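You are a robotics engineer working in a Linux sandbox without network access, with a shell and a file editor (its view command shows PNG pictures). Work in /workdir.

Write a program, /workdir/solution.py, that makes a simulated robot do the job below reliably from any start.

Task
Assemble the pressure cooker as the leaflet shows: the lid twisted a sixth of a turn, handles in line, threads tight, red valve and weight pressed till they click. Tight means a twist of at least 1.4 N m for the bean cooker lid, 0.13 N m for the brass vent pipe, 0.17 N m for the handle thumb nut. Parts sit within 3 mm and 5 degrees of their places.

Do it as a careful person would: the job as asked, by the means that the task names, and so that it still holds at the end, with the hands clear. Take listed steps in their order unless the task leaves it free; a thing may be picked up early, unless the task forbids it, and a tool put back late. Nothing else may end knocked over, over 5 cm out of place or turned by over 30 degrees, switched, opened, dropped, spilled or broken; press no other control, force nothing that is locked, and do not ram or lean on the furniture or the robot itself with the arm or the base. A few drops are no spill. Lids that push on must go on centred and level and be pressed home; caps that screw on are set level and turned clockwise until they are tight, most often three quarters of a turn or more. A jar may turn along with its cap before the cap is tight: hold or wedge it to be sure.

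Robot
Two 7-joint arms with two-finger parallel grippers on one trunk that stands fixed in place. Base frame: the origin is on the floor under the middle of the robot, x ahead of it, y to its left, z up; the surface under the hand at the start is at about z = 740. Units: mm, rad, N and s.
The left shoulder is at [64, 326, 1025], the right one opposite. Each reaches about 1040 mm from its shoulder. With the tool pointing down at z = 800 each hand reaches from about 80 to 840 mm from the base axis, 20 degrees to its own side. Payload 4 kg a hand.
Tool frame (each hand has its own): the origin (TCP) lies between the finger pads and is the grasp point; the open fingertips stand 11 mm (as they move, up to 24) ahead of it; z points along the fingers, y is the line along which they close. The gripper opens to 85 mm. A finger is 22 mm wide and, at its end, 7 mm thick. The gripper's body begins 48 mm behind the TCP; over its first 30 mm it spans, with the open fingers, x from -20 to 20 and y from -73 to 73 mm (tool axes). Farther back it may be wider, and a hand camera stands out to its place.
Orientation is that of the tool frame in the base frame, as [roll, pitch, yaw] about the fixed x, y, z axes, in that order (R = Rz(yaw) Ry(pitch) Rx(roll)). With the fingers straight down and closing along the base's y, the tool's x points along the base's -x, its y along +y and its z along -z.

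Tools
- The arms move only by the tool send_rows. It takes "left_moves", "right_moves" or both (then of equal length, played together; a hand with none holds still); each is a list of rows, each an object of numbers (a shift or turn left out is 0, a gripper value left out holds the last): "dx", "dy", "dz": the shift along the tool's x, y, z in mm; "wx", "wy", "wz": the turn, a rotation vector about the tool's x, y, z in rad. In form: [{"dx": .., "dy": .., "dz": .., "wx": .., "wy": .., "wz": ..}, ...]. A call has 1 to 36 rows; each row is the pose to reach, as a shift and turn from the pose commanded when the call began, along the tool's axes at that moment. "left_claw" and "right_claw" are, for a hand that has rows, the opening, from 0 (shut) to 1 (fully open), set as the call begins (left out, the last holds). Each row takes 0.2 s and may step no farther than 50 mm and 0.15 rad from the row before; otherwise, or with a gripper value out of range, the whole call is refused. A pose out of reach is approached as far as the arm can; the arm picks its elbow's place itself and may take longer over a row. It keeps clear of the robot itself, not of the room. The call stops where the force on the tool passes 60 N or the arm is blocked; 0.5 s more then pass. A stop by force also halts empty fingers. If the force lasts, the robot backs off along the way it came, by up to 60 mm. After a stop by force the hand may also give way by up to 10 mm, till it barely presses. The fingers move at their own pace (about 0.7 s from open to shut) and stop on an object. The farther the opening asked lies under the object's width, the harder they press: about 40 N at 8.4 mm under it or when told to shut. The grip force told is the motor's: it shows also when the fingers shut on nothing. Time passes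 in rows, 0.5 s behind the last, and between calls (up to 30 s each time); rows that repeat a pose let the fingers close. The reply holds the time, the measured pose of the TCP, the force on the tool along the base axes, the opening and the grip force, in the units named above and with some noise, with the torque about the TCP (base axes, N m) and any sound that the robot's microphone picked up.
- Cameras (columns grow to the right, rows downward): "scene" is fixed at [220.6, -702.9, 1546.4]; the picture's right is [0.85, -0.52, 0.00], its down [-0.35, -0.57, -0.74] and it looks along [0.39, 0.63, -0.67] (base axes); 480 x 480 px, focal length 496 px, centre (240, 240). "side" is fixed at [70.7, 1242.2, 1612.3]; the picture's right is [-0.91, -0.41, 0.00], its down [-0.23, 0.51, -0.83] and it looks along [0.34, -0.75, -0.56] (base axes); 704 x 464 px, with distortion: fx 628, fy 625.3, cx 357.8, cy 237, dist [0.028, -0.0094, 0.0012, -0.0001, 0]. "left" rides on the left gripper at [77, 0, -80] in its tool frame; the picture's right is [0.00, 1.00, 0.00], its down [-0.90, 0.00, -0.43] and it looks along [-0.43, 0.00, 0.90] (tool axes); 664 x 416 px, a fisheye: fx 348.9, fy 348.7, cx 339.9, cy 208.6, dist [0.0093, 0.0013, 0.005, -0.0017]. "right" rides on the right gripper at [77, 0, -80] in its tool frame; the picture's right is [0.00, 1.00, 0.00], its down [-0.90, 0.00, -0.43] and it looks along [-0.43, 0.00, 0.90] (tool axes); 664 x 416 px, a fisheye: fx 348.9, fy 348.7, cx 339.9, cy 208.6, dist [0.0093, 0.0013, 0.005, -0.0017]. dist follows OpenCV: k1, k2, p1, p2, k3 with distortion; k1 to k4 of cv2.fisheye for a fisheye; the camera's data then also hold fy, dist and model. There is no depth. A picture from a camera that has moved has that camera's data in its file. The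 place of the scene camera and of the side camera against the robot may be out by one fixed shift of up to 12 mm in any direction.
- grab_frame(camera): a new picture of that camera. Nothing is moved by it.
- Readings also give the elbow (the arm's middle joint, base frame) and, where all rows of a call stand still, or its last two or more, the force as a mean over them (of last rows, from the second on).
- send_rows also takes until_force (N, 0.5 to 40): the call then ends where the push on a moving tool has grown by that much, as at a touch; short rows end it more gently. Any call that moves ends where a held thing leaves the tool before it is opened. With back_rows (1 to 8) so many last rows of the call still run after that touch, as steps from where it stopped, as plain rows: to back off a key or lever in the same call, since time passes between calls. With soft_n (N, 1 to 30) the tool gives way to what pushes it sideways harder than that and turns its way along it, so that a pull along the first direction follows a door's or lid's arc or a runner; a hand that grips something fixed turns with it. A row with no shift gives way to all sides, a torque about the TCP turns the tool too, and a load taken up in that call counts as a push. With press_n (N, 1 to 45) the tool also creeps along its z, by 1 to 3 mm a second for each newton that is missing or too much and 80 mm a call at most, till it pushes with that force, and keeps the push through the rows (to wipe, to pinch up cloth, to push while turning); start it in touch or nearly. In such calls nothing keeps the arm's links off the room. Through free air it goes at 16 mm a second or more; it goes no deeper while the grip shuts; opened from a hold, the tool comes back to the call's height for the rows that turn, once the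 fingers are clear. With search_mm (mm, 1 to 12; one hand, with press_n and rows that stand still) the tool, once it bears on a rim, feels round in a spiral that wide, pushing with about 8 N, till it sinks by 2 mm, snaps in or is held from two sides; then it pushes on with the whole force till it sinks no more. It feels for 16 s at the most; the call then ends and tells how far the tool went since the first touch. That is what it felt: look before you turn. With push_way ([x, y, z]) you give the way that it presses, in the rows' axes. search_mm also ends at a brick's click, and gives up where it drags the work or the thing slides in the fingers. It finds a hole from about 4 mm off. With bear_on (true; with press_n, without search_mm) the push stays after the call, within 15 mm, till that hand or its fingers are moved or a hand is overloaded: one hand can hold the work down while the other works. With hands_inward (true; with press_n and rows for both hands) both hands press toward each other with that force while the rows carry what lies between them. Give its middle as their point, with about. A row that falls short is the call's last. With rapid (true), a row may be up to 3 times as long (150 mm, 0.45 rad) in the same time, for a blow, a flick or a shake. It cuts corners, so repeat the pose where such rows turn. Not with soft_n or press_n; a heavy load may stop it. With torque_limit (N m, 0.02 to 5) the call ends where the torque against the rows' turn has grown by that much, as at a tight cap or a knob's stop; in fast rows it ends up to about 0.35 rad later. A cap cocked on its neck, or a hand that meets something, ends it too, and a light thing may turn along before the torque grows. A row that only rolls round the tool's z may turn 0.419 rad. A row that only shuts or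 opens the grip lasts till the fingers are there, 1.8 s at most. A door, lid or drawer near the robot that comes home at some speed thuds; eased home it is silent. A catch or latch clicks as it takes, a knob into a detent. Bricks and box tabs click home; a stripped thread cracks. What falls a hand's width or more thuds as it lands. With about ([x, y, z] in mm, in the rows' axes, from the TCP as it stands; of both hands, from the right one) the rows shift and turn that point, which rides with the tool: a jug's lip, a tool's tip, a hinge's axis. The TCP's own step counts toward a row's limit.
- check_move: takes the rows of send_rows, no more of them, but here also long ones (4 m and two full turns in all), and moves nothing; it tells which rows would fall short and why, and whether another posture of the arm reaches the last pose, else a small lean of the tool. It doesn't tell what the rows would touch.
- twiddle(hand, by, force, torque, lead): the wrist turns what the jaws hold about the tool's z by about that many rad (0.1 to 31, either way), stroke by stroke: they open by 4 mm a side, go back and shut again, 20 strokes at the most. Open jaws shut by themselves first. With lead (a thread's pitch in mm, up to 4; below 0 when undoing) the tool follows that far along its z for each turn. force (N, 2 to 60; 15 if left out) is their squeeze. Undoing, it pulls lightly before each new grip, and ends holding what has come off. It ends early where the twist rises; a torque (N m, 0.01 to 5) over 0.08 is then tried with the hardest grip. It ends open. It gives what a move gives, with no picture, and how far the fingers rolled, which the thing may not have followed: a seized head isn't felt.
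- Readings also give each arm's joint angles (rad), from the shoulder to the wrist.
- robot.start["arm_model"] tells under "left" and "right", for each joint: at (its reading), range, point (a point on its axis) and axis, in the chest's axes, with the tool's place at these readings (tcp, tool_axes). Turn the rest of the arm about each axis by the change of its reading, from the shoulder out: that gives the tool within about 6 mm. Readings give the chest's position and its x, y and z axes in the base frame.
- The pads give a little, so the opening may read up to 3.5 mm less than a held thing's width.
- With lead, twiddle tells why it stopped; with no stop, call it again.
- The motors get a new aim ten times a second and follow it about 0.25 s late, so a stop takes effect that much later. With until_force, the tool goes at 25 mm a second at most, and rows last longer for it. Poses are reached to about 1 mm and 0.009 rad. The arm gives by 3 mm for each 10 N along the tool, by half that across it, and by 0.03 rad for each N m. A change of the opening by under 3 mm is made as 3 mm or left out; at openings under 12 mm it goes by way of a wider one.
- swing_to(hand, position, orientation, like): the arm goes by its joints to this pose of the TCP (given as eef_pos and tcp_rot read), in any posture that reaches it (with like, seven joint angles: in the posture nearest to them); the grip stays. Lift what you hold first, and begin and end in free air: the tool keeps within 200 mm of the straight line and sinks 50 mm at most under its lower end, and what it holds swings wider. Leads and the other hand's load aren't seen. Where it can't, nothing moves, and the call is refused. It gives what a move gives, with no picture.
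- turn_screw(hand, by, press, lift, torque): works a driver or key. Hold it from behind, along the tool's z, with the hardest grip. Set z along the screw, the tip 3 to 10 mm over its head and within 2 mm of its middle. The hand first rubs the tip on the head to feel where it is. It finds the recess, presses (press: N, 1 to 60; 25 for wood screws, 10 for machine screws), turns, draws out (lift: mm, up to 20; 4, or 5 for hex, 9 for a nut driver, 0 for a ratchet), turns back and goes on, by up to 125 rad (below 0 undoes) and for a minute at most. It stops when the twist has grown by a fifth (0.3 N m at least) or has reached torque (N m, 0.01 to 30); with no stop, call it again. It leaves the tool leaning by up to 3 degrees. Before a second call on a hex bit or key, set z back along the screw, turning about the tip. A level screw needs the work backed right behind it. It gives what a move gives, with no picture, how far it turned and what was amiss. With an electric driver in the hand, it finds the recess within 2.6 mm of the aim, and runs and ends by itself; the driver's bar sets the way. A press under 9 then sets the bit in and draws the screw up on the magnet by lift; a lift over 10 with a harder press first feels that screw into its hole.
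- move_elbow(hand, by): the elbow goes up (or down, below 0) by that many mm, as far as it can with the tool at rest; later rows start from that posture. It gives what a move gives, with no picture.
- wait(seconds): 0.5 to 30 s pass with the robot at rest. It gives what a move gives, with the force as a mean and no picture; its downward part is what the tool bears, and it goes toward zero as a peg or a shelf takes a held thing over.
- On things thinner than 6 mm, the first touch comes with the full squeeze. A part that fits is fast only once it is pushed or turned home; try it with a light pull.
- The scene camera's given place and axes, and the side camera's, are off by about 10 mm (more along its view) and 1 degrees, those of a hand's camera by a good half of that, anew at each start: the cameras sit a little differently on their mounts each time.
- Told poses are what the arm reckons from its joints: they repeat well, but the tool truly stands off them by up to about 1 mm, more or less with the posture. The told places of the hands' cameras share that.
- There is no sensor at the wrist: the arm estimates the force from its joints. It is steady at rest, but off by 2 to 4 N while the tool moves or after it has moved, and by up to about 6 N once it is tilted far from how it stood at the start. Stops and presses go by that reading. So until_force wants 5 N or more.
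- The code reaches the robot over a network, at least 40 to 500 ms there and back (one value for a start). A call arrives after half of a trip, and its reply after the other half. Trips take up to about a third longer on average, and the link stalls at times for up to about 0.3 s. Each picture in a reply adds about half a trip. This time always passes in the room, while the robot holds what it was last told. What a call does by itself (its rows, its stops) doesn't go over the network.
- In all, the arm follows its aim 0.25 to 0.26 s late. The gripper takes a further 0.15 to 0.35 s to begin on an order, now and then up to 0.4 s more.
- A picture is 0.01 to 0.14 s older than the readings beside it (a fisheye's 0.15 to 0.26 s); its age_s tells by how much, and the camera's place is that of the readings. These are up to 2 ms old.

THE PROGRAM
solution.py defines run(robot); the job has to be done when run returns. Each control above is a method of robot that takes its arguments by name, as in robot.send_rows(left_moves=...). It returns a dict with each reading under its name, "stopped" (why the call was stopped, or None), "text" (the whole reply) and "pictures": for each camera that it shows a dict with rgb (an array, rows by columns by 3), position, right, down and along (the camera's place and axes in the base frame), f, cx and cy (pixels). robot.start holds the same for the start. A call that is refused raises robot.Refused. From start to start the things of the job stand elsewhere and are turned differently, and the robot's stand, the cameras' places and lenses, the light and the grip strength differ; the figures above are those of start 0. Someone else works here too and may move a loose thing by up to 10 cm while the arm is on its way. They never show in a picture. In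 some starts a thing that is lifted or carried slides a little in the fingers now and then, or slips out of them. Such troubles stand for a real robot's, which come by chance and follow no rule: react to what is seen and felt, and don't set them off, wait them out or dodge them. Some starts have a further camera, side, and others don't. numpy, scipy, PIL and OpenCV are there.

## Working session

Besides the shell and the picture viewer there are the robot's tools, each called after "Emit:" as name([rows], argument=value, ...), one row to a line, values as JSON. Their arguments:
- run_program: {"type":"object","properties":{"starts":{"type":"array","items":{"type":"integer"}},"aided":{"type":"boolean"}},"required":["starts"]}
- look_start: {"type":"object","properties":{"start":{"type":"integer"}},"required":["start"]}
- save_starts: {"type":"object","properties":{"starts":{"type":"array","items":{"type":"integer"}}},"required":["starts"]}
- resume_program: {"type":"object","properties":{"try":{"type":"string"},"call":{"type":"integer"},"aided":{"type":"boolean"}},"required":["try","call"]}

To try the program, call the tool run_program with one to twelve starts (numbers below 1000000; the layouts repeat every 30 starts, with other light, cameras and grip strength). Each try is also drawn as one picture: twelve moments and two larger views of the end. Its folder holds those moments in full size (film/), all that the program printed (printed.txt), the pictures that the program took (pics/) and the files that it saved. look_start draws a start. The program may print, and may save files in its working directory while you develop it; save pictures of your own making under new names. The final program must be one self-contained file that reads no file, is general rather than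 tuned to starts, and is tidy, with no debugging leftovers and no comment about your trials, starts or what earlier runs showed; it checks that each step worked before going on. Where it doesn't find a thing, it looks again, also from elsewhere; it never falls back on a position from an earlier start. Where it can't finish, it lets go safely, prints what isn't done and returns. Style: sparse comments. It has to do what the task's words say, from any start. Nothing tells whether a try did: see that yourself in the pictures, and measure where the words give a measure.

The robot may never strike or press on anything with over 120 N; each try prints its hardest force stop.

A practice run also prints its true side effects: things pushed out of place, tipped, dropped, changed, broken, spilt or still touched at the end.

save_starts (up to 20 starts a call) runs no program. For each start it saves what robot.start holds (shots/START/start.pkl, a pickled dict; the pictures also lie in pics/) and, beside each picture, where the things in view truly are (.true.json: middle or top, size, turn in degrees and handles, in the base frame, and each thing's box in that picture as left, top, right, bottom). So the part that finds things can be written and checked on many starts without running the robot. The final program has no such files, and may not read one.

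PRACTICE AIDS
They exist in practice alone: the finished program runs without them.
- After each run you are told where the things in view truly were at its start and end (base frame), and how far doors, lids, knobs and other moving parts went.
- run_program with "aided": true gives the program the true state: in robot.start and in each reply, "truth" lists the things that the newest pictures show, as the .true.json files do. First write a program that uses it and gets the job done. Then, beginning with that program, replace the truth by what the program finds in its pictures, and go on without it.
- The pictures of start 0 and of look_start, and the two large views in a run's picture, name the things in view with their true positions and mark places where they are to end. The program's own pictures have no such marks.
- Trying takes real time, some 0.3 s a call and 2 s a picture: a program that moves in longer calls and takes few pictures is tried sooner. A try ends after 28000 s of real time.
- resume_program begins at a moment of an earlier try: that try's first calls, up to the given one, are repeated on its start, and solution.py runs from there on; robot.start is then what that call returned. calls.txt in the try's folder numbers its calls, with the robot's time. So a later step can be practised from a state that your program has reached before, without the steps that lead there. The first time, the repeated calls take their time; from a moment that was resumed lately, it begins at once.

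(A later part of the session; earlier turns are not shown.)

```bash
cd /workdir/dev; cat p3_view.py; cat fitdev.py
```

```text
# ---------------------------------------------------------------- the fingers and the camera

# A paint's warmth (red over green) and yellowness, as logarithms against the table's, and their spreads.
PAINTS = {"table": (0.0, 0.0, 0.06, 0.05), "steel": (0.17, -0.07, 0.06, 0.06), "black": (0.18, -0.09, 0.07, 0.07),
          "cream": (0.19, -0.01, 0.05, 0.05), "wood": (0.43, -0.02, 0.06, 0.06), "orange": (0.68, -0.07, 0.08, 0.07),
          "red": (1.25, -1.07, 0.23, 0.23), "brass": (0.32, 0.72, 0.13, 0.25)}


def tip_reach(gap):
    """How far the fingertips stand ahead of the TCP."""
    return -32.7 + math.sqrt(57.15 ** 2 - (gap / 2 - 5.6) ** 2)


@functools.lru_cache(64)
def finger_shape(gap, edges=False):
    shape, tip = Shape(1.0), tip_reach(gap)
    pad = rounded(tip - 37.7, tip, -11, 11, 0, 4.95)
    for s in (-1, 1):
        def ys(a, b):
            return sorted(s * (0.503 * gap - 0.2 + y) for y in (a, b))
        shape.loft([[(x, y, z) for z, x in pad] for y in ys(0.24, 6.96)], edges=edges)
        shape.box((-8, 8), ys(6.96, 16), (tip - 45, tip - 7), edges=False)
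        shape.box((-20, 20), ys(0, 48), (tip - 90, tip - 40.7), edges=False)
    shape.rows = [row for row in shape.rows if row[2] > tip - 33.7]
    return shape


def edge_field(rgb, blur):
    """Edge strength and doubled edge direction at each pixel."""
    soft = cv2.GaussianBlur(rgb, (0, 0), blur)
    gy, gx = np.gradient(soft, axis=(0, 1))
    field = np.dstack([(gy * gy - gx * gx).sum(2), -2 * (gx * gy).sum(2)])
    floor = ((9 + 0.075 * soft.mean(2)) / (0.8 + blur)) ** 2
    return (field / (floor + np.linalg.norm(field, axis=2))[..., None]).astype(np.float32)


class View:
    """A hand camera's picture; the camera's pose has x to the right, y down and z ahead."""

    def __init__(self, picture, tool, mount, gap, load=None):
        self.rgb = cv2.GaussianBlur(picture["rgb"].astype(np.float32), (0, 0), 0.6)
        self.focus = np.array([picture["f"], picture.get("fy", picture["f"])])
        self.centre = np.array([picture["cx"], picture["cy"]])
        self.dist = np.r_[np.asarray(picture["dist"])[3::-1], 1.0]
        self.tool, self.camera, self.gap = tool, tool @ mount, gap
        self.held = [(SHAPES[load.name], tool @ load.pose)] if load else []

    @property
    def eye(self):
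        return self.camera.p

    def project(self, points):
        q = (np.asarray(points, float) - self.eye) @ self.camera.R
        r = np.hypot(q[..., 0], q[..., 1]) + 1e-9
        angle = np.arctan2(r, q[..., 2])
        bent = angle * np.polyval(self.dist, np.minimum(angle, 1.4) ** 2)
        return q[..., :2] * (bent / r)[..., None] * self.focus + self.centre

    def ray(self, pixels):
        q = (np.asarray(pixels, float) - self.centre) / self.focus
        angle = bent = np.hypot(q[..., 0], q[..., 1]) + 1e-9
        for _ in range(4):
            angle = bent / np.polyval(self.dist, angle ** 2)
        return np.concatenate([q * (np.sin(angle) / bent)[..., None], np.cos(angle)[..., None]], -1) @ self.camera.R.T

    def within(self, pixels, margin=4):
        return ((pixels > margin) & (pixels < np.array(self.rgb.shape[1::-1]) - 1 - margin)).all(-1)

    def shows(self, points, grow=0.8):
        points, back = np.atleast_2d(points), self.tool.inv
        return self.within(self.project(points)) & ~finger_shape(self.gap).hides(back(self.eye), back(points), grow)

    def sample(self, pixels, image=None):
        places = np.asarray(pixels, np.float32)
        return cv2.remap(self.rgb if image is None else image, places[..., 0], places[..., 1], cv2.INTER_LINEAR,
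                         borderMode=cv2.BORDER_REPLICATE)

    def free(self):
        """A picture that is 1 where the camera sees past the fingers."""
        height, width = self.rgb.shape[:2]
        pixels = np.dstack(np.meshgrid(np.linspace(0, width, width // 4), np.linspace(0, height, height // 4)))
        free = self.shows(self.eye + 300 * self.ray(pixels.reshape(-1, 2)), 3.0).reshape(pixels.shape[:2])
        return cv2.resize(free.astype(np.float32), (width, height))

    def field(self):
        return edge_field(self.rgb, 1.3)

    def table(self):
        """The table's colour, which is the bluest wide surface."""
        colours = self.rgb[::4, ::4].reshape(-1, 3)
        colours = colours[(colours.max(1) < 250) & (colours.min(1) > 45)]
        if len(colours) < 100:
            return np.array([146.0, 170.0, 178.0])
        blue = (colours[:, 2] - colours[:, 0]) / (colours.sum(1) + 30)
        return np.median(colours[np.abs(blue - np.quantile(blue, 0.88, method="lower")) < 0.02], 0)

    def paint(self, name, pixels):
        """How much the colour at each pixel is like a paint."""
        red, green, blue = np.moveaxis(np.log((self.sample(pixels) + 8) / (self.table + 8)), -1, 0)
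        a, b, a_spread, b_spread = PAINTS[name]
        off = ((red - green - a) / a_spread) ** 2 + ((2 * green - red - blue - b) / b_spread) ** 2
        like = 1 / (1 + off ** 2 / 16)
        dark = np.clip(0.5 - 3 * (red + 0.35), 0, 1)
        return like * (dark if name == "black" else 1 - 0.5 * dark if name in ("steel", "cream") else 1)

    def steps(self, points, along, span):
        """The strongest colour steps across edges: their distances in pixels, strengths, and pixels per mm."""
        across = unit(np.cross(points - self.eye, along))
        pixels = self.project(points)
        tangent = unit(self.project(points + along * 0.1) - pixels)
        normal = np.c_[-tangent[:, 1], tangent[:, 0]]
        scale = ((self.project(points + across * 0.1) - pixels) * normal).sum(1) * 10
        s = np.arange(-span - 1.5, span + 1.51, 0.5)
        line = pixels[:, None] + normal[:, None] * s[:, None]
        colours = sum(self.sample(line + tangent[:, None] * t) for t in (-0.9, 0, 0.9)) / 3
        g = np.linalg.norm(colours[:, 3:] - colours[:, :-3], axis=2)
        g /= 12 + 0.05 * (colours[:, 3:] + colours[:, :-3]).mean(2)
        a, b, c = g[:, :-2], g[:, 1:-1], g[:, 2:]
        peak = np.where((b > a) & (b >= c), b * b / (1 + b * b), 0)
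        place = (s[2:-3] + 0.25) + 0.25 * np.clip((a - c) / np.minimum(a - 2 * b + c, -1e-9), -1, 1)
        best = np.argsort(-peak, 1)[:, :4]
        return np.take_along_axis(place, best, 1), np.take_along_axis(peak, best, 1), across * scale[:, None]


# ---------------------------------------------------------------- matching shapes to pictures

FLAT = (8, 8, 0.7, 1e-4, 1e-4, 0.1)
FREE = (8, 8, 2, 0.15, 0.15, 0.15)


def seen_edges(shape, pose, view, others=()):
    """A shape's edges in a view, with their weights. With no shape, the outline of the fingers."""
    points, along, length, outward = (shape or finger_shape(view.gap, True)).edges(pose.inv(view.eye))
    points, along = pose(points), along @ pose.R.T
    sight = points - view.eye
    weight = length * np.linalg.norm(np.cross(along, sight), axis=1) / (sight ** 2).sum(1) * view.focus[0] / 3
    weight = np.minimum(weight, 2) * np.where(outward.any(1), 1, 0.7 if shape else 0)
    keep = (view.shows(points) if shape else view.within(view.project(points))) & (weight > 0)
    for other, place in (o for o in (*others, *view.held) if o[0] is not shape):
        keep[keep] = ~other.hides(place.inv(view.eye), place.inv(points[keep]), -0.4)
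    return points[keep], along[keep], weight[keep], outward[keep] @ pose.R.T


def pull(places, strengths, moved, width):
    """Each sample's soft choice among its steps: the distance left in pixels, and how well it is met."""
    left = places - moved[:, None]
    w = strengths * np.exp(-0.5 * (left / width) ** 2)
    sharp = w * w + 1e-12
    return (sharp * left).sum(1) / sharp.sum(1), w.max(1)


def fit(shape, pose, views, slack=FLAT, spans=(6, 3, 2), others=(), frame=None, lean=1e-7):
    """Moves a shape onto the edges in the views. Gives its pose and the share of its edges that are met.

    slack says how far it may shift and turn along the frame's axes, and lean how far the camera of the views
    may turn about the TCP. Others may hide it.
    """
    frame = block_diag(*[np.eye(3) if frame is None else frame] * 2, np.eye(3))
    stiff = frame @ np.diag(np.r_[slack, [lean] * 3] ** -2.0) @ frame.T
    gone, score = np.zeros(9), 0.0
    for span in spans:
        found = []
        for view in views:
            points, along, weight, _ = seen_edges(shape, pose, view, others)
            if len(points) > 3:
                places, strengths, across = view.steps(points, along, span)
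                J = np.c_[across, np.cross(points - pose.p, across), np.cross(across, points - view.tool.p) @ view.tool.R]
                found.append((places, strengths, J, weight))
        if sum(len(f[0]) for f in found) < 20:
            return pose, 0.0
        places, strengths, J, weight = map(np.concatenate, zip(*found))
        step = np.zeros(9)
        for width in np.geomspace(span * 0.6, max(0.6, span * 0.2), 7):
            left, met = pull(places, strengths, J @ step, width)
            Jw = J.T * (met * weight)
            step += np.linalg.solve(Jw @ J + stiff, Jw @ left - stiff @ (gone + step))
        pose, gone = (pose + step[:3]).turned(step[3:6]), gone + step
        for view in views:
            view.camera = view.camera.turned(view.tool.R @ step[6:], view.tool.p)
        score = np.average(pull(places, strengths, J @ step, 0.8)[1], weights=weight)
    return pose, float(score)


def grid(*ranges):
    return np.array(list(itertools.product(*(np.arange(-int(r / s), int(r / s) + 1) * s for r, s in ranges))), float)


def scan(shape, pose, views, shifts, most=60):
    """Tries a shape at many small shifts. Gives the most evidence from edges and the pose that has it."""
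    total = np.zeros(len(shifts))
    for view in views:
        points, along, weight, _ = seen_edges(shape, pose, view)
        if len(points) > 8:
            pick = np.searchsorted(np.cumsum(weight), (np.arange(most) + 0.5) / most * weight.sum())
            points, pixels = points[pick], view.project(points[pick])
            x, y = unit(view.project(points + along[pick] * 0.1) - pixels).T
            rates = view.project(points + np.eye(3)[:, None]) - pixels
            field = view.sample(pixels + np.tensordot(shifts, rates, 1), view.field)
            total += (field[..., 0] * (x * x - y * y) + field[..., 1] * 2 * x * y - 0.15).mean(1) * weight.sum()
    return total.max(), pose + shifts[np.argmax(total)]


def painted(shape, pose, views):
    """How much more of its paints there is on a shape than just around it."""
    gains = []
    for view, (paint, faces) in itertools.product(views, shape.faces.items()):
        eye, faces = pose.inv(view.eye), np.asarray(faces)
        inside = faces[(unit(eye - faces[:, :3]) * faces[:, 3:]).sum(1) > 0.4, :3]
        inside = pose(inside[~shape.hides(eye, inside)])
        rim, _, _, outward = seen_edges(shape, pose, view)
        around = (rim + 3 * outward)[outward.any(1)]
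        inside, around = inside[view.shows(inside)], around[~shape.hides(eye, pose.inv(around), 1.5)]
        inside, around = (view.paint(paint, view.project(p)[None])[0] if len(p) else [0] for p in (inside, around))
        gains.extend(inside - np.mean(around))
    return max(0.0, np.mean(gains or [0]))
exec(open('/workdir/dev/p1_geom.py').read()); exec(open('/workdir/dev/p2_shape.py').read())
import pickle,glob,sys
np.set_printoptions(precision=2,suppress=True,linewidth=170)
sys.path.insert(0,'/workdir/dev')
from view import load,sheet
import cam as CAM
exec(open('/workdir/dev/p3_view.py').read())
M0=Pose([77,0,-80],Rotation.from_matrix(np.array([[0,1,0],[-0.9027,0,-0.4303],[-0.4303,0,0.9027]]).T).as_matrix())
def toolpose(p):
    if 'pose' in p: return Pose(*p['pose'])
    C=Pose(p['position'],Rotation.from_matrix(CAM.axes(p).T).as_matrix()); return C@M0.inv
def mount(d): return Pose(M0.p+d[:3],turn(np.array(d[3:])/100)@M0.R)
def draw(view,items,scale=3,crop=None,raw=None):
    im=np.clip(view.rgb,0,255).astype(np.uint8)[...,::-1]
    P=[]
    for shape,pose in items:
        p,t,l,rim=shape.edges(pose.inv(view.eye)); p=pose(p); P.append(view.project(p[view.shows(p,-0.3)]))
    P=np.concatenate(P)
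    if crop is None: crop=np.r_[np.maximum(P.min(0)-12,0),P.max(0)+12].astype(int)
    if scale>20: scale=scale/max(crop[2]-crop[0],crop[3]-crop[1])
    im=im[crop[1]:crop[3],crop[0]:crop[2]]
    im=cv2.resize(im,None,fx=scale,fy=scale,interpolation=cv2.INTER_CUBIC)
    for u in P: cv2.circle(im,tuple(np.round(((u-crop[:2]+.5)*scale-.5)*8).astype(int)),7,(255,0,255),-1,cv2.LINE_AA,3)
    return im
def devfit(build,x,pics,spans=(10,6,4,2.5,2,2),prior=None,free=None,verbose=True):
    """build(x,k)->(mount,tool,[(shape,pose)]) ; sample order must not depend on x"""
    x=np.array(x,float); x0=x.copy(); free=np.arange(len(x)) if free is None else np.array(free)
    prior=np.full(len(x),30.) if prior is None else np.array(prior,float)
    for span in spans:
        PL=[];ST=[];J=[];K=[]
        for k,pic in enumerate(pics):
            m,tl,items=build(x,k); v=View(pic,tl,m,pic.get('gap',85))
            alts=[]
            for i in free:
                y=x.copy();y[i]+=1e-3;alts.append(build(y,k))
            for n,(shape,pose) in enumerate(items):
                rows=np.asarray(shape.rows); p,t,l,rim=shape.edges(pose.inv(v.eye))
                if not len(p): continue
                idx=np.array([np.argmin(np.abs(rows[:,:3]-q).sum(1)) for q in p])
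                P=pose(p); ok=v.shows(P,-0.3 if shape.spacing==1.0 and 'own' in pic else .8); P=P[ok];idx=idx[ok]
                if len(P)<3: continue
                pl,st,G=v.steps(P,t[ok]@pose.R.T,span)
                cols=[]
                for m2,tl2,it2 in alts:
                    s2,p2=it2[n]; r2=np.asarray(s2.rows)
                    if len(r2)!=len(rows): r2=rows
                    Q=(v.camera@(tl2@m2).inv)(p2(r2[idx,:3]))
                    cols.append(((Q-P)*G).sum(1)*1e3)
                PL.append(pl);ST.append(st);J.append(np.array(cols).T);K.append(np.full(len(P),k))
        PL,ST,J,K=map(np.concatenate,(PL,ST,J,K)); d=np.zeros(len(free))
        for width in np.geomspace(span*.6,max(.6,span*.2),8):
            r,w=pull(PL,ST,J@d,width)
            H=(J*w[:,None]).T@J+np.diag(1/prior[free]**2)
            d+=np.linalg.solve(H,J.T@(w*r)-(x[free]+d-x0[free])/prior[free]**2)
        x[free]+=d
    r,w=pull(PL,ST,J@d,.7)
    if verbose: print('score %.2f rms %.2f'%(w.mean(),np.sqrt((w*r*r).sum()/w.sum())),'per view',np.array([w[K==k].mean() for k in range(len(pics)) if (K==k).any()]))
    return x
exec(open('/workdir/dev/p4_models.py').read()); exec(open('/workdir/dev/p5_arm.py').read())
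def LV(f):
    p=load(f); v=View(p,Pose(*p['pose']),Pose(*p['mount']),p['gap']); v.truth=p.get('truth'); return v
for _f in ('p6_scene','p7_look','p8_handle','p9_job'): exec(open(f'/workdir/dev/{_f}.py').read())
```

```bash
cd /workdir; ls runs | tail -20; for s in 6 9 10 11; do echo "--- $s"; grep -n "Setback" runs/*046_start$s/log.txt | cut -c1-200; done
```

```text
040_start4
041_start4
041_start7
042_start4
042_start7
043_start7
044_start7
045_start7
046_start0
046_start1
046_start10
046_start11
046_start12
046_start13
046_start2
046_start3
046_start5
046_start6
046_start8
046_start9
--- 6
332:Setback: the left arm was stopped: stopped in row 3 (left hand): the held thing left the tool; the commanded pose is now the measured one.
409:Setback: the left arm was stopped: stopped in row 6 (left hand): the held thing left the tool; the commanded pose is now the measured one.
546:Setback: the nut did not get tight.
750:Setback: the right arm was stopped: stopped in row 5 (right hand): the held thing left the tool; the commanded pose is now the measured one.
890:Setback: there is no free place for the weight.
896:Setback: there is no free place for the weight.
976:Setback: the weight was not found.
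982:Setback: there is no free place for the weight.
1035:Setback: the right arm was stopped: stopped in row 4 (right hand): the held thing left the tool; the commanded pose is now the measured one.
1128:Setback: the weight was not found.
1206:Setback: the weight was not found.
--- 9
325:Setback: the left arm was stopped: stopped in row 3 (left hand): the held thing left the tool; the commanded pose is now the measured one.
580:Setback: no grip on the washer was found.
638:Setback: the washer is not home.
658:Setback: no grip on the washer was found.
678:Setback: no grip on the washer was found.
698:Setback: no grip on the washer was found.
--- 10
256:Setback: the left arm was stopped: stopped in row 3 (left hand): the held thing left the tool; the commanded pose is now the measured one.
--- 11
243:Setback: the left arm was stopped: stopped in row 3 (left hand): the held thing left the tool; the commanded pose is now the measured one.
571:Setback: the washer is not home.
591:Setback: no grip on the washer was found.
611:Setback: no grip on the washer was found.
631:Setback: no grip on the washer was found.
651:Setback: no grip on the washer was found.
```

```bash
cd /workdir; W=200 dev/L 046 10 196 212; echo; sed -n 312,326p runs/046_start9/log.txt | cut -c1-200
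```

```text
  #196 440.9 send l  p[598.6,59.1,908.8] F[-2.8,3.0,10.3] M[-0.24,-0.13,0.23] g22.0/30.9 
  #197 442.7 send l  p[591.9,52.4,908.4] F[-0.5,2.5,12.6] M[-0.17,0.21,0.5] g22.0/31.4 
  #198 444.6 send l  p[590.0,50.4,908.4] F[-2.4,3.6,10.3] M[-0.41,-0.12,0.7] g22.0/30.7 
  #199 446.5 send l  p[587.4,48.4,908.4] F[-0.6,2.6,7.6] M[-0.43,-0.21,0.7] g22.0/30.8 
  #200 448.3 send l  p[584.5,46.5,908.5] F[0.7,2.3,10.8] M[-0.19,0.36,0.74] g22.0/30.8 
  #201 450.2 send l  p[581.9,44.6,908.3] F[1.2,2.9,8.8] M[-0.02,0.34,0.81] g22.0/31.1 
  #202 452.1 send l  p[579.2,43.2,908.2] F[3.5,2.2,8.3] M[-0.2,0.13,1.07] g22.3/31.0 
  #203 453.9 send l  p[576.8,42.2,907.9] F[4.2,2.5,7.8] M[-0.31,0.2,0.83] g22.9/30.8 
  #204 455.8 send l  p[573.7,40.7,908.0] F[5.3,1.5,6.2] M[-0.19,-0.02,0.97] g22.9/30.9 
  #205 457.7 send l  p[570.6,39.0,907.8] F[8.3,1.1,7.9] M[0.04,0.65,0.79] g22.9/30.6 
  #206 459.6 send l  p[568.8,38.6,907.8] F[10.8,1.1,6.7] M[-0.1,0.57,1.16] g23.2/31.1 
  #207 461.4 send l  p[567.7,39.1,907.7] F[12.8,2.7,6.7] M[-0.14,0.33,1.06] g24.5/30.6 
  #208 463.3 send l  p[565.1,39.7,907.7] F[14.2,0.7,6.1] M[-0.01,0.06,1.49] g25.7/30.8 
  #209 465.9 send l {'claw': 0.49} p[558.3,36.4,905.9] F[4.1,2.0,7.0] M[-0.01,0.24,0.29] g41.2/5.4 
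  #210 467.0 send l  p[558.2,36.3,905.9] F[4.0,2.0,6.9] M[-0.05,0.28,0.25] g41.2/5.6 
  #211 468.9 send r {'claw': 0.61} p[622.4,-97.3,843.1] F[-1.2,-1.4,0.5] M[0.06,-0.2,-0.13] g51.5/0.0 
  #212 470.0 send r  p[622.4,-97.3,843.1] F[-1.4,-1.3,0.6] M[0.04,-0.22,-0.11] g51.5/0.1 

  #259 606.5 send l  p[607.1,23.1,909.6] F[2.4,1.9,4.5] M[-0.15,-0.49,0.72] g22.0/35.1 
  #260 608.5 send l  p[605.0,21.1,909.6] F[3.3,2.2,5.2] M[-0.12,-0.21,0.86] g22.4/35.3 
  #261 610.5 send l  p[602.1,19.9,909.4] F[3.8,1.4,5.6] M[0.11,0.02,0.8] g22.4/34.7 
  #262 612.5 send l  p[599.4,18.6,909.1] F[3.9,1.5,4.0] M[-0.08,-0.48,0.92] g22.8/34.9 
  #263 614.5 send l  p[596.2,17.2,909.2] F[6.2,1.1,3.2] M[-0.27,-0.45,0.81] g22.8/34.7 
  #264 616.5 send l  p[594.5,17.2,908.9] F[8.1,2.2,5.3] M[-0.19,-0.26,0.97] g23.1/34.7 
  #265 618.5 send l  p[592.7,17.9,908.9] F[10.7,2.4,4.7] M[-0.07,-0.01,1.09] g24.5/35.1 
  #266 620.5 send l  p[591.4,17.5,908.6] F[15.3,3.1,3.6] M[-0.12,-0.05,1.37] g25.5/34.9 
  #267 623.0 send l {'left_claw': 0.49} p[583.8,13.9,907.0] F[3.8,1.6,2.5] M[-0.02,-0.19,0.02] g40.2/5.8 
  #268 624.2 send l  p[583.8,13.8,907.0] F[4.7,1.1,1.5] M[-0.01,-0.12,0.07] g40.2/6.0 
  #269 626.5 send r {'right_claw': 0.61} p[650.0,-118.6,844.6] F[0.6,0.9,-1.2] M[-0.23,0.06,-0.01] g52.8/0.1 
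  #270 627.7 send r  p[650.0,-118.7,844.5] F[0.6,1.2,-1.2] M[-0.26,0.06,0.0] g52.8/0.1 
  #271 628.8 send l  p[580.5,12.5,923.1] F[-1.4,0.8,-2.6] M[-0.11,-0.22,0.06] g42.0/0.0 stopped in row 3 (left hand): the held thing left the tool; the commanded pose is now the measured one
Setback: the left arm was stopped: stopped in row 3 (left hand): the held thing left the tool; the commanded pose is now the measured one.
== recover  [#271 t628.8]
```

```bash
cd /workdir; for s in 8 9 11 13; do echo "--- $s"; grep -v '^  #' runs/046_start$s/log.txt | grep -B12 -m1 "is not home" | cut -c1-170; done
```

```text
--- 8
   miss valve 0.2 -0.2
== mount washer [#459 t1207.9]
   miss washer 323.5 -138.9
== insert washer [#459 t1207.9]
   examine washer: [ 542.  -322.3  758.2] yaw 18.8 tilt 0.0 err [0.  0.7 0.6] [#468 t1235.3]
   grip washer right [ 542.  -322.3  777.4] yaw 3.8 tilt 180.0 w22.4 o38.4 final True gap 22.8 held [-0.4  0.  18.8] yaw -15.0 tilt 179.6 [#474 t1249.3]
   examine lid: [572.1   0.8 855.9] yaw -82.8 tilt 0.0 err [-0.3  1.   0.9] 0.2 [#482 t1268.4]
   load [-0.4  0.  19.8] yaw -15.0 tilt 179.6 err [-0.6  0.3 -0.9] [#484 t1276.3]
   feel -> 4.1 [#488 t1284.2]
   miss washer 0.0 0.0
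   examine lid: [572.2   1.  856. ] yaw -82.9 tilt 0.0 err [-0.2  1.2  1. ] 0.1 [#497 t1303.5]
   miss washer inf -1.1
Setback: the washer is not home.
--- 9
== recover  [#512 t1324.5]
== mount washer [#519 t1339.7]
   miss washer 191.8 -140.0
== insert washer [#519 t1339.7]
   examine washer: [ 561.  -111.3  757.9] yaw 101.7 tilt 0.0 err [-0.  -1.3  0.3] [#528 t1361.9]
   grip washer right [ 559.1 -117.1  777.9] yaw 71.7 tilt 160.0 w22.4 o38.4 final True gap 21.7 held [-1.3 -0.  20.9] yaw -31.6 tilt 159.9 [#535 t1379.3]
   examine lid: [546.9  80.1 855.7] yaw -64.3 tilt 0.0 err [ 0.6 -1.   0.7] -0.3 [#542 t1395.8]
   load [-1.8  0.  22.1] yaw -31.6 tilt 159.9 err [ 0.3 -0.8 -1.5] [#544 t1404.0]
   feel -> 3.8 [#548 t1412.0]
   miss washer 0.0 0.0
   examine lid: [546.8  80.2 855.7] yaw -64.3 tilt 0.0 err [ 0.5 -0.8  0.7] -0.3 [#557 t1431.7]
   miss washer inf -0.8
Setback: the washer is not home.
--- 11
   miss valve 0.3 -0.1
== mount washer [#469 t1097.7]
   miss washer 235.2 -137.7
== insert washer [#469 t1097.7]
   examine washer: [ 529.4 -238.3  758.5] yaw 100.8 tilt 0.0 err [ 0.4 -0.3  0.8] [#475 t1114.0]
   grip washer right [ 529.4 -238.3  777.7] yaw -19.2 tilt 180.0 w22.4 o38.4 final True gap 21.1 held [ 0.1  0.  19.4] yaw -119.8 tilt 179.9 [#481 t1125.5]
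   examine lid: [545.2  -3.3 856.4] yaw -66.8 tilt 0.0 err [ 0.6 -0.   1.4] 0.2 [#488 t1140.0]
   load [ 0.1 -0.  19.2] yaw -119.8 tilt 179.9 err [0.6 0.3 1.1] [#490 t1146.9]
   feel -> 4.4 [#494 t1153.5]
   miss washer 0.0 0.0
   examine lid: [545.2  -3.2 856.3] yaw -66.8 tilt 0.0 err [0.6 0.1 1.3] 0.2 [#503 t1170.5]
   miss washer inf -0.7
Setback: the washer is not home.
--- 13
   examine valve: [ 613.4 -432.2  749. ] yaw 5.8 tilt 93.4 err [-0.4 -0.  -0.7] [#469 t1122.1]
   grip valve right [ 613.7 -408.   764.9] yaw 89.2 tilt 145.0 w17.5 o33.5 final False gap 18.0 held [-10.4  -0.   28.2] yaw 136.2 tilt 121.8 [#475 t1132.4]
== put right [#476 t1134.3]
   examine valve: [ 645.4 -360.5  740.1] yaw 30.9 tilt 0.0 err [ 0.4 -0.5  0.2] [#489 t1161.0]
   grip valve right [ 645.4 -360.5  774. ] yaw 0.9 tilt 180.0 w17.5 o33.5 final True gap 18.0 held [-0.4  0.  34.5] yaw -30.0 tilt 179.9 [#495 t1172.7]
   examine lid: [547.8  76.7 855.9] yaw -76.7 tilt 0.0 err [-0.6 -0.5  0.9] 0.3 [#503 t1190.2]
   load [-0.4  0.  34.2] yaw -30.0 tilt 179.9 err [ 0.2 -0.3  0.4] [#505 t1195.8]
   feel -> 6.5 [#509 t1201.4]
== press right [#509 t1201.4]
   miss valve 0.0 0.0
   examine lid: [547.2  76.8 855.7] yaw -76.4 tilt 0.0 err [ 0.2 -0.3  0.7] -0.4 [#522 t1225.6]
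   miss valve inf -0.0
Setback: the valve is not home.
```

```bash
cd /workdir; for s in 0 2 3 5; do echo "--- $s"; grep -v '^  #' runs/046_start$s/log.txt | grep -B7 -A1 -m3 "Setback" | cut -c1-170; done
```

```text
--- 0
== mount valve [#358 t920.9]
   miss valve 521.8 -146.8
== insert valve [#358 t920.9]
   examine valve: NONE leads ['[ 529.4 -365.3  749.4] yaw 176.0 tilt 92.3'] guess [ 584.2 -384.2  741.4] yaw 0.3 tilt 0.0 true c[539.0, -369.0, 749.0] s[18.0, 18.0, 20.0]
   examine valve: [ 529.6 -365.2  749.2] yaw -157.3 tilt 92.1 err [ 0.9 -0.2 -0.3] [#372 t954.6]
   grip valve right [ 552.6 -372.9  765.4] yaw -18.7 tilt 145.0 w17.5 o33.5 final False gap 18.1 held [-10.3   0.   27.7] yaw 3.7 tilt 122.9 [#379 t969.5]
== put right [#380 t971.6]
Setback: the right arm was stopped: stopped in row 14 (right hand): the held thing left the tool; the commanded pose is now the measured one.
== recover  [#381 t975.2]
== mount valve [#388 t987.9]
   miss valve 507.9 -148.2
== insert valve [#388 t987.9]
   examine valve: NONE leads ['[ 550.8 -382.8  749.1] yaw -153.6 tilt 94.3'] guess [ 539.2 -372.5  740. ] yaw 72.8 tilt 0.0 true c[559.0, -377.0, 749.0] s[18.0, 18.0, 20.
   examine valve: [ 550.7 -382.9  749.5] yaw 158.8 tilt 92.7 err [ 1.2  1.4 -0.1] [#400 t1013.2]
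   grip valve right [ 570.5 -368.9  765.6] yaw 35.3 tilt 145.0 w17.5 o33.5 final False gap 18.1 held [-10.6   0.   27.8] yaw -7.5 tilt 122.2 [#406 t1025.7]
== put right [#407 t1027.8]
Setback: the right arm was stopped: stopped in row 5 (right hand): the held thing left the tool; the commanded pose is now the measured one.
== recover  [#409 t1034.2]
--
   miss valve 0.5 -0.3
== mount washer [#521 t1277.7]
   miss washer 208.3 -138.2
== insert washer [#521 t1277.7]
   examine washer: [436.9 -97.  758.1] yaw 102.1 tilt 0.0 err [-0.1 -0.   0.4] [#527 t1294.4]
   grip washer right [436.9 -97.  777.3] yaw 27.1 tilt 180.0 w22.4 o38.4 final True gap 21.2 held [-0.1  0.  19.7] yaw -75.2 tilt 179.7 [#533 t1307.3]
   examine lid: [544.   81.9 856. ] yaw -81.3 tilt 0.0 err [-0.4  0.3  1. ] -0.3 [#540 t1322.8]
Setback: the washer is not held as it was taken.
== recover  [#542 t1330.2]
--- 2
   examine pot: [719.6 -28.4 739.8] yaw -99.6 tilt 0.0 err [0.4 0.  0.3] -0.6 [#90 t207.4]
   grip pot right [647.2  31.6 853.3] yaw 50.4 tilt 180.0 w15 o31 final False gap 15.2 held [  0.6  94.  114.9] yaw 149.6 tilt 179.3 [#97 t221.7]
   examine pot: [589.6  24.1 740.3] yaw -82.8 tilt 0.0 err [0.3 0.2 0.8] 0.2 [#112 t258.1]
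   plan_pot [589.6  24.1 740. ] yaw -82.8 tilt 0.0 []
== seal  [#112 t258.1]
== shift pipe [#112 t258.1]
   examine pipe: [ 857.1 -417.7  749.5] yaw -2.0 tilt 89.9 err [ 0.1  0.3 -0.5] [#120 t278.3]
Setback: no grip on the pipe was found.
== recover  [#120 t278.3]
== seal  [#127 t291.5]
== shift pipe [#127 t291.5]
   examine pipe: [ 857.3 -417.9  749. ] yaw -3.4 tilt 89.8 err [ 0.2  0.2 -0.9] [#133 t305.4]
Setback: no grip on the pipe was found.
== recover  [#133 t305.4]
== seal  [#140 t318.1]
== shift pipe [#140 t318.1]
   examine pipe: [ 857.2 -417.8  749.4] yaw -4.1 tilt 89.7 err [ 0.1  0.2 -0.6] [#146 t331.9]
Setback: no grip on the pipe was found.
== recover  [#146 t331.9]
--- 3
== shift handle [#99 t226.8]
   examine handle: [524.1 240.1 739.2] yaw -0.3 tilt 0.0 err [-0.4  0.1 -0.8] -0.3 [#108 t254.2]
   grip handle right [542.5 240.  762.3] yaw -0.4 tilt 125.0 w29.8 o45.8 final False gap 29.9 held [-29.6  -0.   -1.5] yaw -0.0 tilt 125.0 [#114 t267.1]
== put right [#115 t269.1]
== seal  [#122 t287.7]
== shift pipe [#122 t287.7]
   examine pipe: [ 680.9 -317.6  748.5] yaw 99.7 tilt 88.1 err [-3.6 -2.7 -1.2] [#128 t303.2]
Setback: no grip on the pipe was found.
== recover  [#128 t303.2]
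== seal  [#135 t319.6]
== shift pipe [#135 t319.6]
   examine pipe: [ 680.4 -318.   749.1] yaw 133.3 tilt 89.8 err [-4.  -3.2 -0.9] [#141 t335.3]
Setback: no grip on the pipe was found.
== recover  [#141 t335.3]
== seal  [#148 t349.5]
== shift pipe [#148 t349.5]
   examine pipe: [ 680.6 -318.   748.3] yaw 129.5 tilt 89.7 err [-4.  -3.  -1.7] [#154 t365.5]
Setback: no grip on the pipe was found.
== recover  [#154 t365.5]
--- 5
   examine pot: [658.   52.  740.5] yaw -96.0 tilt 0.0 err [-0.5 -0.1  1. ] -0.0 [#67 t166.3]
   grip pot left [572.1  13.8 854. ] yaw -66.0 tilt 180.0 w15 o31 final False gap 15.1 held [  1.8 -94.  114.3] yaw 30.3 tilt 179.3 [#74 t181.3]
   examine pot: [581.   27.  740.3] yaw -95.7 tilt 0.0 err [-1.5 -0.1  0.8] 0.3 [#84 t203.4]
   plan_pot [581.  27. 740.] yaw -95.7 tilt 0.0 []
== seal  [#84 t203.4]
   examine ring: [ 825.7 -386.6  739.3] yaw -0.0 tilt 0.0 err [-0.3  0.4 -0.7] 123.0 [#92 t223.5]
   grip ring right [ 745.1 -340.1  766.3] yaw 60.0 tilt 180.0 w10 o26 final True gap 10.4 held [ 0.1 93.  27.3] yaw 60.0 tilt 179.9 [#99 t238.1]
Setback: the right arm was stopped: stopped in row 6 (right hand): the held thing left the tool; the commanded pose is now the measured one.
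== recover  [#101 t242.3]
--
== sweep  [#127 t300.1]
   examine weight: NONE leads ['[ 872.8 -223.8  770.3] yaw 52.8 tilt 134.1'] guess [ 852.4 -227.4  772. ] yaw 128.1 tilt 151.0 true c[863.0, -230.0, 759.0] s[32.0, 32.0, 
   examine weight: NONE leads ['[ 872.6 -223.5  769.6] yaw 23.8 tilt 133.3'] guess [ 872.8 -223.8  770.3] yaw 52.8 tilt 134.1 true c[863.0, -230.0, 759.0] s[32.0, 32.0, 3
   examine weight: NONE leads ['[ 872.7 -223.6  770.6] yaw 8.0 tilt 134.2'] guess [ 872.6 -223.5  769.6] yaw 23.8 tilt 133.3 true c[863.0, -230.0, 759.0] s[32.0, 32.0, 32
== sweep  [#163 t376.6]
   examine weight: NONE leads ['[ 872.4 -223.8  769.7] yaw 23.6 tilt 133.3'] guess [ 872.5 -224.4  769.4] yaw 26.4 tilt 132.7 true c[863.0, -230.0, 759.0] s[32.0, 32.0, 3
   examine weight: NONE leads ['[ 872.6 -223.9  769.9] yaw 30.4 tilt 133.9'] guess [ 872.4 -223.8  769.7] yaw 23.6 tilt 133.3 true c[863.0, -230.0, 759.0] s[32.0, 32.0, 3
Setback: the weight was not found.
== recover  [#193 t442.7]
--
   load [  1.2 -92.7  27.4] yaw -59.9 tilt 179.5 err [ 0.1 -0.2  0. ] 110.3 [#230 t523.1]
   examine pot: [581.1  27.  739.7] yaw -95.6 tilt 0.0 err [-1.3 -0.1  0.2] 0.4 [#243 t546.5]
== close  [#243 t546.5]
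== set_lid  [#243 t546.5]
   examine pot: [580.9  26.9 740.3] yaw -95.7 tilt 0.0 err [-1.6 -0.2  0.8] 0.3 [#253 t570.6]
   examine lid: [683.4 381.  740.5] yaw 115.3 tilt 0.0 err [ 0.1 -0.7  0.5] 0.3 [#259 t584.3]
   grip lid left [683.4 381.  808.2] yaw 10.3 tilt 180.0 w7.2 o23.2 final True gap 7.2 held [ 0.1  0.  67.9] yaw -105.2 tilt 179.7 [#265 t598.7]
Setback: the left arm was stopped: stopped in row 5 (left hand): the held thing left the tool; the commanded pose is now the measured one.
== recover  [#266 t600.1]
```

```bash
cd /workdir; grep -v '^  #' runs/046_start5/log.txt | head -32 | cut -c1-190; ls runs/046_start5 | head; grep -n "look" runs/046_start3/log.txt | sed -n 28,42p
```

```text
== survey  [#0 t0.0]
== sweep  [#14 t28.6]
   examine lid: [683.4 380.7 740.7] yaw 115.2 tilt 0.0 err [ 0.1 -1.1  0.7] 0.2 [#38 t77.9]
   examine ring: [ 825.8 -386.6  739.4] yaw -0.0 tilt 0.0 err [-0.2  0.4 -0.6] 123.0 [#46 t99.1]
   examine weight: [ 872.1 -223.9  770.1] yaw 20.4 tilt 134.7 err [-0.  -0.3  0.4] [#52 t120.2]
   examine pipe: [ 439.  -287.   759.3] yaw 102.5 tilt 89.5 err [ 0.  -0.   0.4] [#58 t141.5]
   pot: [659.8  52.4 741.1] yaw -95.8 tilt 0.0 err [1.3 0.3 1.6] 0.2
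   lid: [683.4 380.7 740.7] yaw 115.2 tilt 0.0 err [ 0.1 -1.1  0.7] 0.2
   ring: [ 825.8 -386.6  739.4] yaw -0.0 tilt 0.0 err [-0.2  0.4 -0.6] 123.0
   board: [ 458.1 -239.   739.9] yaw -81.8 tilt 0.0 err [-0.9 -0.  -0.1] 0.2
   handle: [444.  160.2 740.2] yaw -99.4 tilt 0.0 err [0.  0.6 0.2] -0.4
   weight: [ 872.1 -223.9  770.1] yaw 20.4 tilt 134.7 err [-0.  -0.3  0.4]
   valve: [ 493.4 -446.1  739.5] yaw 39.0 tilt 0.0 err [-0.6 -0.1 -0.4]
   pipe: [ 439.  -287.   759.3] yaw 102.5 tilt 89.5 err [ 0.  -0.   0.4]
   washer: [ 449.8 -184.6  759.2] yaw 40.0 tilt 0.0 err [-1.2 -0.6  1.5]
   nut: [ 601.9 -383.   740.8] yaw -155.7 tilt 0.0 err [-0.1 -1.   0.7]
== place_pot  [#58 t141.5]
   plan_pot [581.8  26.4 740. ] yaw -95.8 tilt 0.0 []
   examine pot: [658.   52.  740.5] yaw -96.0 tilt 0.0 err [-0.5 -0.1  1. ] -0.0 [#67 t166.3]
   grip pot left [572.1  13.8 854. ] yaw -66.0 tilt 180.0 w15 o31 final False gap 15.1 held [  1.8 -94.  114.3] yaw 30.3 tilt 179.3 [#74 t181.3]
   examine pot: [581.   27.  740.3] yaw -95.7 tilt 0.0 err [-1.5 -0.1  0.8] 0.3 [#84 t203.4]
   plan_pot [581.  27. 740.] yaw -95.7 tilt 0.0 []
== seal  [#84 t203.4]
   examine ring: [ 825.7 -386.6  739.3] yaw -0.0 tilt 0.0 err [-0.3  0.4 -0.7] 123.0 [#92 t223.5]
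   grip ring right [ 745.1 -340.1  766.3] yaw 60.0 tilt 180.0 w10 o26 final True gap 10.4 held [ 0.1 93.  27.3] yaw 60.0 tilt 179.9 [#99 t238.1]
Setback: the right arm was stopped: stopped in row 6 (right hand): the held thing left the tool; the commanded pose is now the measured one.
== recover  [#101 t242.3]
== seal  [#108 t255.0]
== shift weight [#108 t255.0]
   examine weight: NONE leads ['[ 872.5 -223.4  770.4] yaw 19.8 tilt 134.7'] guess [ 872.1 -223.9  770.1] yaw 20.4 tilt 134.7 true c[863.0, -230.0, 759.0] s[32.0, 32.0, 32.0] yaw 11.0 [#115 
   examine weight: NONE leads ['[ 872.4 -223.4  770.3] yaw 48.6 tilt 133.7', '[ 999.8 -238.9  771.2] yaw -25.5 tilt 135.4'] guess [ 872.5 -223.4  770.4] yaw 19.8 tilt 134.7 true c[863.0, -23
   examine weight: NONE leads [] guess [ 999.8 -238.9  771.2] yaw -25.5 tilt 135.4 true c[863.0, -230.0, 759.0] s[32.0, 32.0, 32.0] yaw 11.0 [#127 t300.1]
calls.txt
film
film.png
log.txt
pics
printed.txt
solution.py
v0005.pkl
v0008.pkl
v0011.pkl
105:  #83 look left
118:  #95 look left
120:  #97 look left
122:  #99 look left
130:  #104 look right
132:  #106 look right
134:  #108 look right
137:  #110 look right
155:  #124 look right
157:  #126 look right
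159:  #128 look right
173:  #137 look right
175:  #139 look right
177:  #141 look right
191:  #150 look right
```

```bash
cd /workdir; cat dev/view.py | head -40; cat dev/data.py | head -40; cat dev/t_survey.py | head -50; cat dev/t_plan.py | head -60
```

```text
import sys,pickle;sys.path.insert(0,'/workdir/dev')
from cam import *
def load(f):
    if f.endswith('.pkl'):
        p=pickle.load(open(f,'rb'))
        if p['rgb'].ndim<3: p['rgb']=cv2.imdecode(p['rgb'],1)
        return p
    import json
    p=json.load(open(f[:-4]+'.json')); p['rgb']=cv2.imread(f)[...,::-1].copy(); return p
def sheet(ims,cols):
    h=max(i.shape[0] for i in ims);w=max(i.shape[1] for i in ims)
    rows=(len(ims)+cols-1)//cols; S=np.zeros((rows*h,cols*w,3),np.uint8)
    for k,i in enumerate(ims): S[k//cols*h:k//cols*h+i.shape[0],k%cols*w:k%cols*w+i.shape[1]]=i
    return S
if __name__=='__main__':
    out=sys.argv[1];cols=int(sys.argv[2]);sc=float(sys.argv[3]);ims=[]
    crop=None
    for f in sys.argv[4:]:
        if f.startswith('c='): crop=[int(v) for v in f[2:].split(',')] if f[2:] else None; continue
        im=load(f)['rgb'][...,::-1]
        if crop: im=im[crop[1]:crop[3],crop[0]:crop[2]]
        im=cv2.resize(im,None,fx=sc,fy=sc,interpolation=cv2.INTER_CUBIC if sc>1 else cv2.INTER_AREA)
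        cv2.putText(im,f.split('/')[-1][:-4],(3,12),0,0.45,(0,255,255),1); ims.append(im)
    cv2.imwrite(out,sheet(ims,cols))
exec(open('/workdir/dev/fitdev.py').read())
import time, os
np.set_printoptions(precision=2,suppress=True,linewidth=170)
RUNS = {int(d.split('start')[1]): d for d in sorted(glob.glob('/workdir/runs/03[789]_start*'))}
SMALL = ('nut','valve','washer','pipe','weight')
def tagged(s, what):
    out = []
    for l in open(RUNS[s]+'/tags.txt'):
        w = l.split()
        if w[1] == what:
            f = f'{RUNS[s]}/v{int(w[0]):04d}.pkl'; v = LV(f); v.file = f; v.hand = load(f)['hand']; out.append(v)
    return out
def true_pose(n, T):
    t = T[n]; c = np.array(t['centre'], float); y = t['yaw']*DEG
    off = {'pot':71.5,'lid':29,'handle':76.5}.get(n,0)
    return level(at(c-off*way(y), c[2]-t['size'][2]/2), y)
def crop(v, p, half, size):
    u = v.project(p); m = size/(2*half)
    return cv2.warpAffine(np.clip(v.raw if hasattr(v,'raw') else v.rgb,0,255).astype(np.uint8)[...,::-1], np.array([[m,0,size/2-m*u[0]],[0,m,size/2-m*u[1]]]), (size,size), flags=cv2.INTER_CUBIC)
def recal(s):
    out={}
    for h in ('left','right'):
        vs=[LV(f) for f in sorted(glob.glob(RUNS[s]+'/v*.pkl'))[:4] if load(f)['hand']==h]
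        tool=vs[1].tool; m=vs[0].tool.inv@vs[0].camera; shifts=grid((14,1),(14,1),(24,2))@vs[0].camera.R.T
        g=tool
        for _ in range(2): g=scan(None,g,vs,shifts,50)[1]
        f,sc=fit(None,g,vs,(10,10,10,.006,.006,.006),(6,4,2.5,2,2)); out[h]=f.inv@tool@m; out[h+'s']=sc
    return out
def remount(vs,M):
    for v in vs: v.camera=v.tool@M[v.hand]
    return vs
def bbox_centre(n,P):
    c=SHAPES[n].cloud; return P((c.min(0)+c.max(0))/2)
def err(n,P,T):
    t=T[n]
    if KINDS[n].tilts:
        tl=P.tilt/DEG; tt=t['tilt']
        if n in('nut','washer'): tl=min(tl,180-tl)
        return norm(bbox_centre(n,P)-t['centre']), tl-tt
    Q=true_pose(n,T); return norm((P.p-Q.p)[:2]), 0 if n=='ring' else wrap(P.yaw-Q.yaw)/DEG
exec(open('/workdir/dev/data.py').read())
from multiprocessing import Pool
cv2.setNumThreads(1)
def one(s):
    t=time.time(); M=mounts(s); vs=remount(tagged(s,'survey'),M); T=vs[-1].truth; J=Lookout.__new__(Lookout); S=J.scene=Scene(); out=[]; res={}; area=table_area(vs,245); res['area']=area.ravel()
    for n in KINDS:
        f=J.search(n,vs)
        if not f: out.append(f'{n} NONE'); continue
        S.poses[n]=f[0][0]; e=err(n,f[0][0],T); res[n]=(f[0][1],*e)
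        if e[0]>8 or abs(e[1])>(15 if KINDS[n].tilts else 3) or not f[0][1]>max(1.2*KINDS[n].least,1.6*max([t[1] for t in f[1:]],default=0)): out.append(f"{n}(t{T[n]['tilt']}) "+' '.join('%.2f/%.0f/%.0f'%(sc,*err(n,P,T)) for P,sc in f[:3]))
    pickle.dump(({k:(p.p,p.R) for k,p in S.poses.items()},{h:(M[h].p,M[h].R) for h in('left','right')}),open(f'/tmp/sv{s}.pkl','wb'))
    if out: print(s,'%.0fs'%(time.time()-t),' | '.join(out),flush=True)
    return res
R=Pool(2).map(one,[int(a) for a in sys.argv[1:]] or list(RUNS),1)
print(np.array([r['area'] for r in R])[:,[0,1,3]].T)
for n in KINDS:
    E=np.array([r[n] for r in R if n in r]); ok=E[:,1]<8; print(n,ok.sum(),'score',np.quantile(E[ok,0],[0,.1,.5]),'err',np.quantile(E[ok,1],[.5,1]),np.quantile(np.abs(E[ok,2]),[.5,1]))
exec(open('/workdir/dev/data.py').read())
from multiprocessing import Pool
START=pickle.load(open(sorted(glob.glob('/workdir/shots/*/start.pkl'))[0],'rb'))
class Fake: start=START
def job(s):
    J=Assembly(Fake); J.scene.poses={k:Pose(*p) for k,p in pickle.load(open(f'/tmp/cl{s}.pkl','rb')).items()}
    vs=remount(tagged(s,'survey'),mounts(s)); J.table=table_area(vs); T=tagged(s,'ring')[0].truth
    J.scene.poses['pot']=level(at(true_pose('pot',T).p,740),true_pose('pot',T).yaw)
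    return J
def desc(J,n,p):
    if p is None: return 'NONE'
    held=p.grip.inv@J.scene.poses[n]; L=list(landings(Load(n,held,p.width)))
    return f"{p.arm.name[0]}{('' if p.grip.axis[2]<-.99 else 'p') if p.final or n=='pot' else '~%d/%d>%s'%(math.atan2(p.grip.R[2,0],-p.grip.R[2,2])/DEG,p.grip.R[2,1]/DEG,'S' if any(l[1] for l in L) else 'L')}{'' if p.opening-p.width>10 else 'n'}{'E'*(p.width!=HOLDS[n].width)}"
def one(s):
    J=job(s); t=time.time(); pot=J.scene.poses['pot']
    try: goal,bl=J.plan_pot()
    except Trouble as e: return print(s,e)
    out=f"{s} {time.time()-t:.0f}s {pot.p[:2].round()}->{goal.p[:2].round()} {pot.yaw/DEG:.0f}>{goal.yaw/DEG:.0f} drag {desc(J,'pot',(J.plan_drag(goal) or Plan(J.left,pot,0,0,0)))} R{sum(J.can_mount(J.right,n,goal) for n in SEATS)} bl "+' '.join(n+':'+desc(J,n,J.plan_shift(n)) for n in bl)+' bur '+' '.join(o+'/'+n for n in ('ring','lid','handle') for o in J.scene.burdens(n))+' |'
    J.scene.poses['pot']=goal
    for n in bl: del J.scene.poses[n]
    lid=goal@level(UP*LID_Z)
    for n in ('ring','lid',*SEATS):
        if n in bl: continue
        seats=seat_poses(goal+UP*POT_LEDGE) if n=='ring' else [lid@level([0,0,0],LID_TURN)] if n=='lid' else seat_poses(lid@level([SEATS[n].x,0,SEATS[n].home]),n!='handle')
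        t=time.time(); d=desc(J,n,J.plan_take(n,seats) or J.plan_shift(n))
        if len(d)>1: out+=f" {n}({J.scene.poses[n].tilt/DEG:.0f}):{d}"+('' if time.time()-t<3 else f'[{time.time()-t:.0f}s]')
        if n in ('ring',): del J.scene.poses[n]
        if n=='lid': J.scene.poses[n]=lid
        if n in SEATS: J.scene.poses[n]=lid@level([SEATS[n].x,0,SEATS[n].home])
    print(out,flush=True)
if __name__=='__main__': Pool(2).map(one,[int(a) for a in sys.argv[1:]] or list(RUNS),1)
```

```bash
cd /workdir; export OMP_NUM_THREADS=1; ls runs/046_start5/v00[45]*.pkl runs/046_start5/v011*.pkl; python3 dev/view.py /tmp/a.png 3 0.75 runs/046_start5/v0052.pkl runs/046_start5/v0113.pkl runs/046_start5/v0115.pkl runs/046_start3/v0124.pkl runs/046_start3/v0126.pkl runs/046_start3/v0128.pkl runs/046_start2/v0116.pkl runs/046_start2/v0118.pkl runs/046_start2/v0120.pkl
```

```text
runs/046_start5/v0042.pkl
runs/046_start5/v0044.pkl
runs/046_start5/v0046.pkl
runs/046_start5/v0048.pkl
runs/046_start5/v0050.pkl
runs/046_start5/v0052.pkl
runs/046_start5/v0054.pkl
runs/046_start5/v0056.pkl
runs/046_start5/v0058.pkl
runs/046_start5/v0111.pkl
runs/046_start5/v0113.pkl
runs/046_start5/v0115.pkl
runs/046_start5/v0117.pkl
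runs/046_start5/v0119.pkl
```

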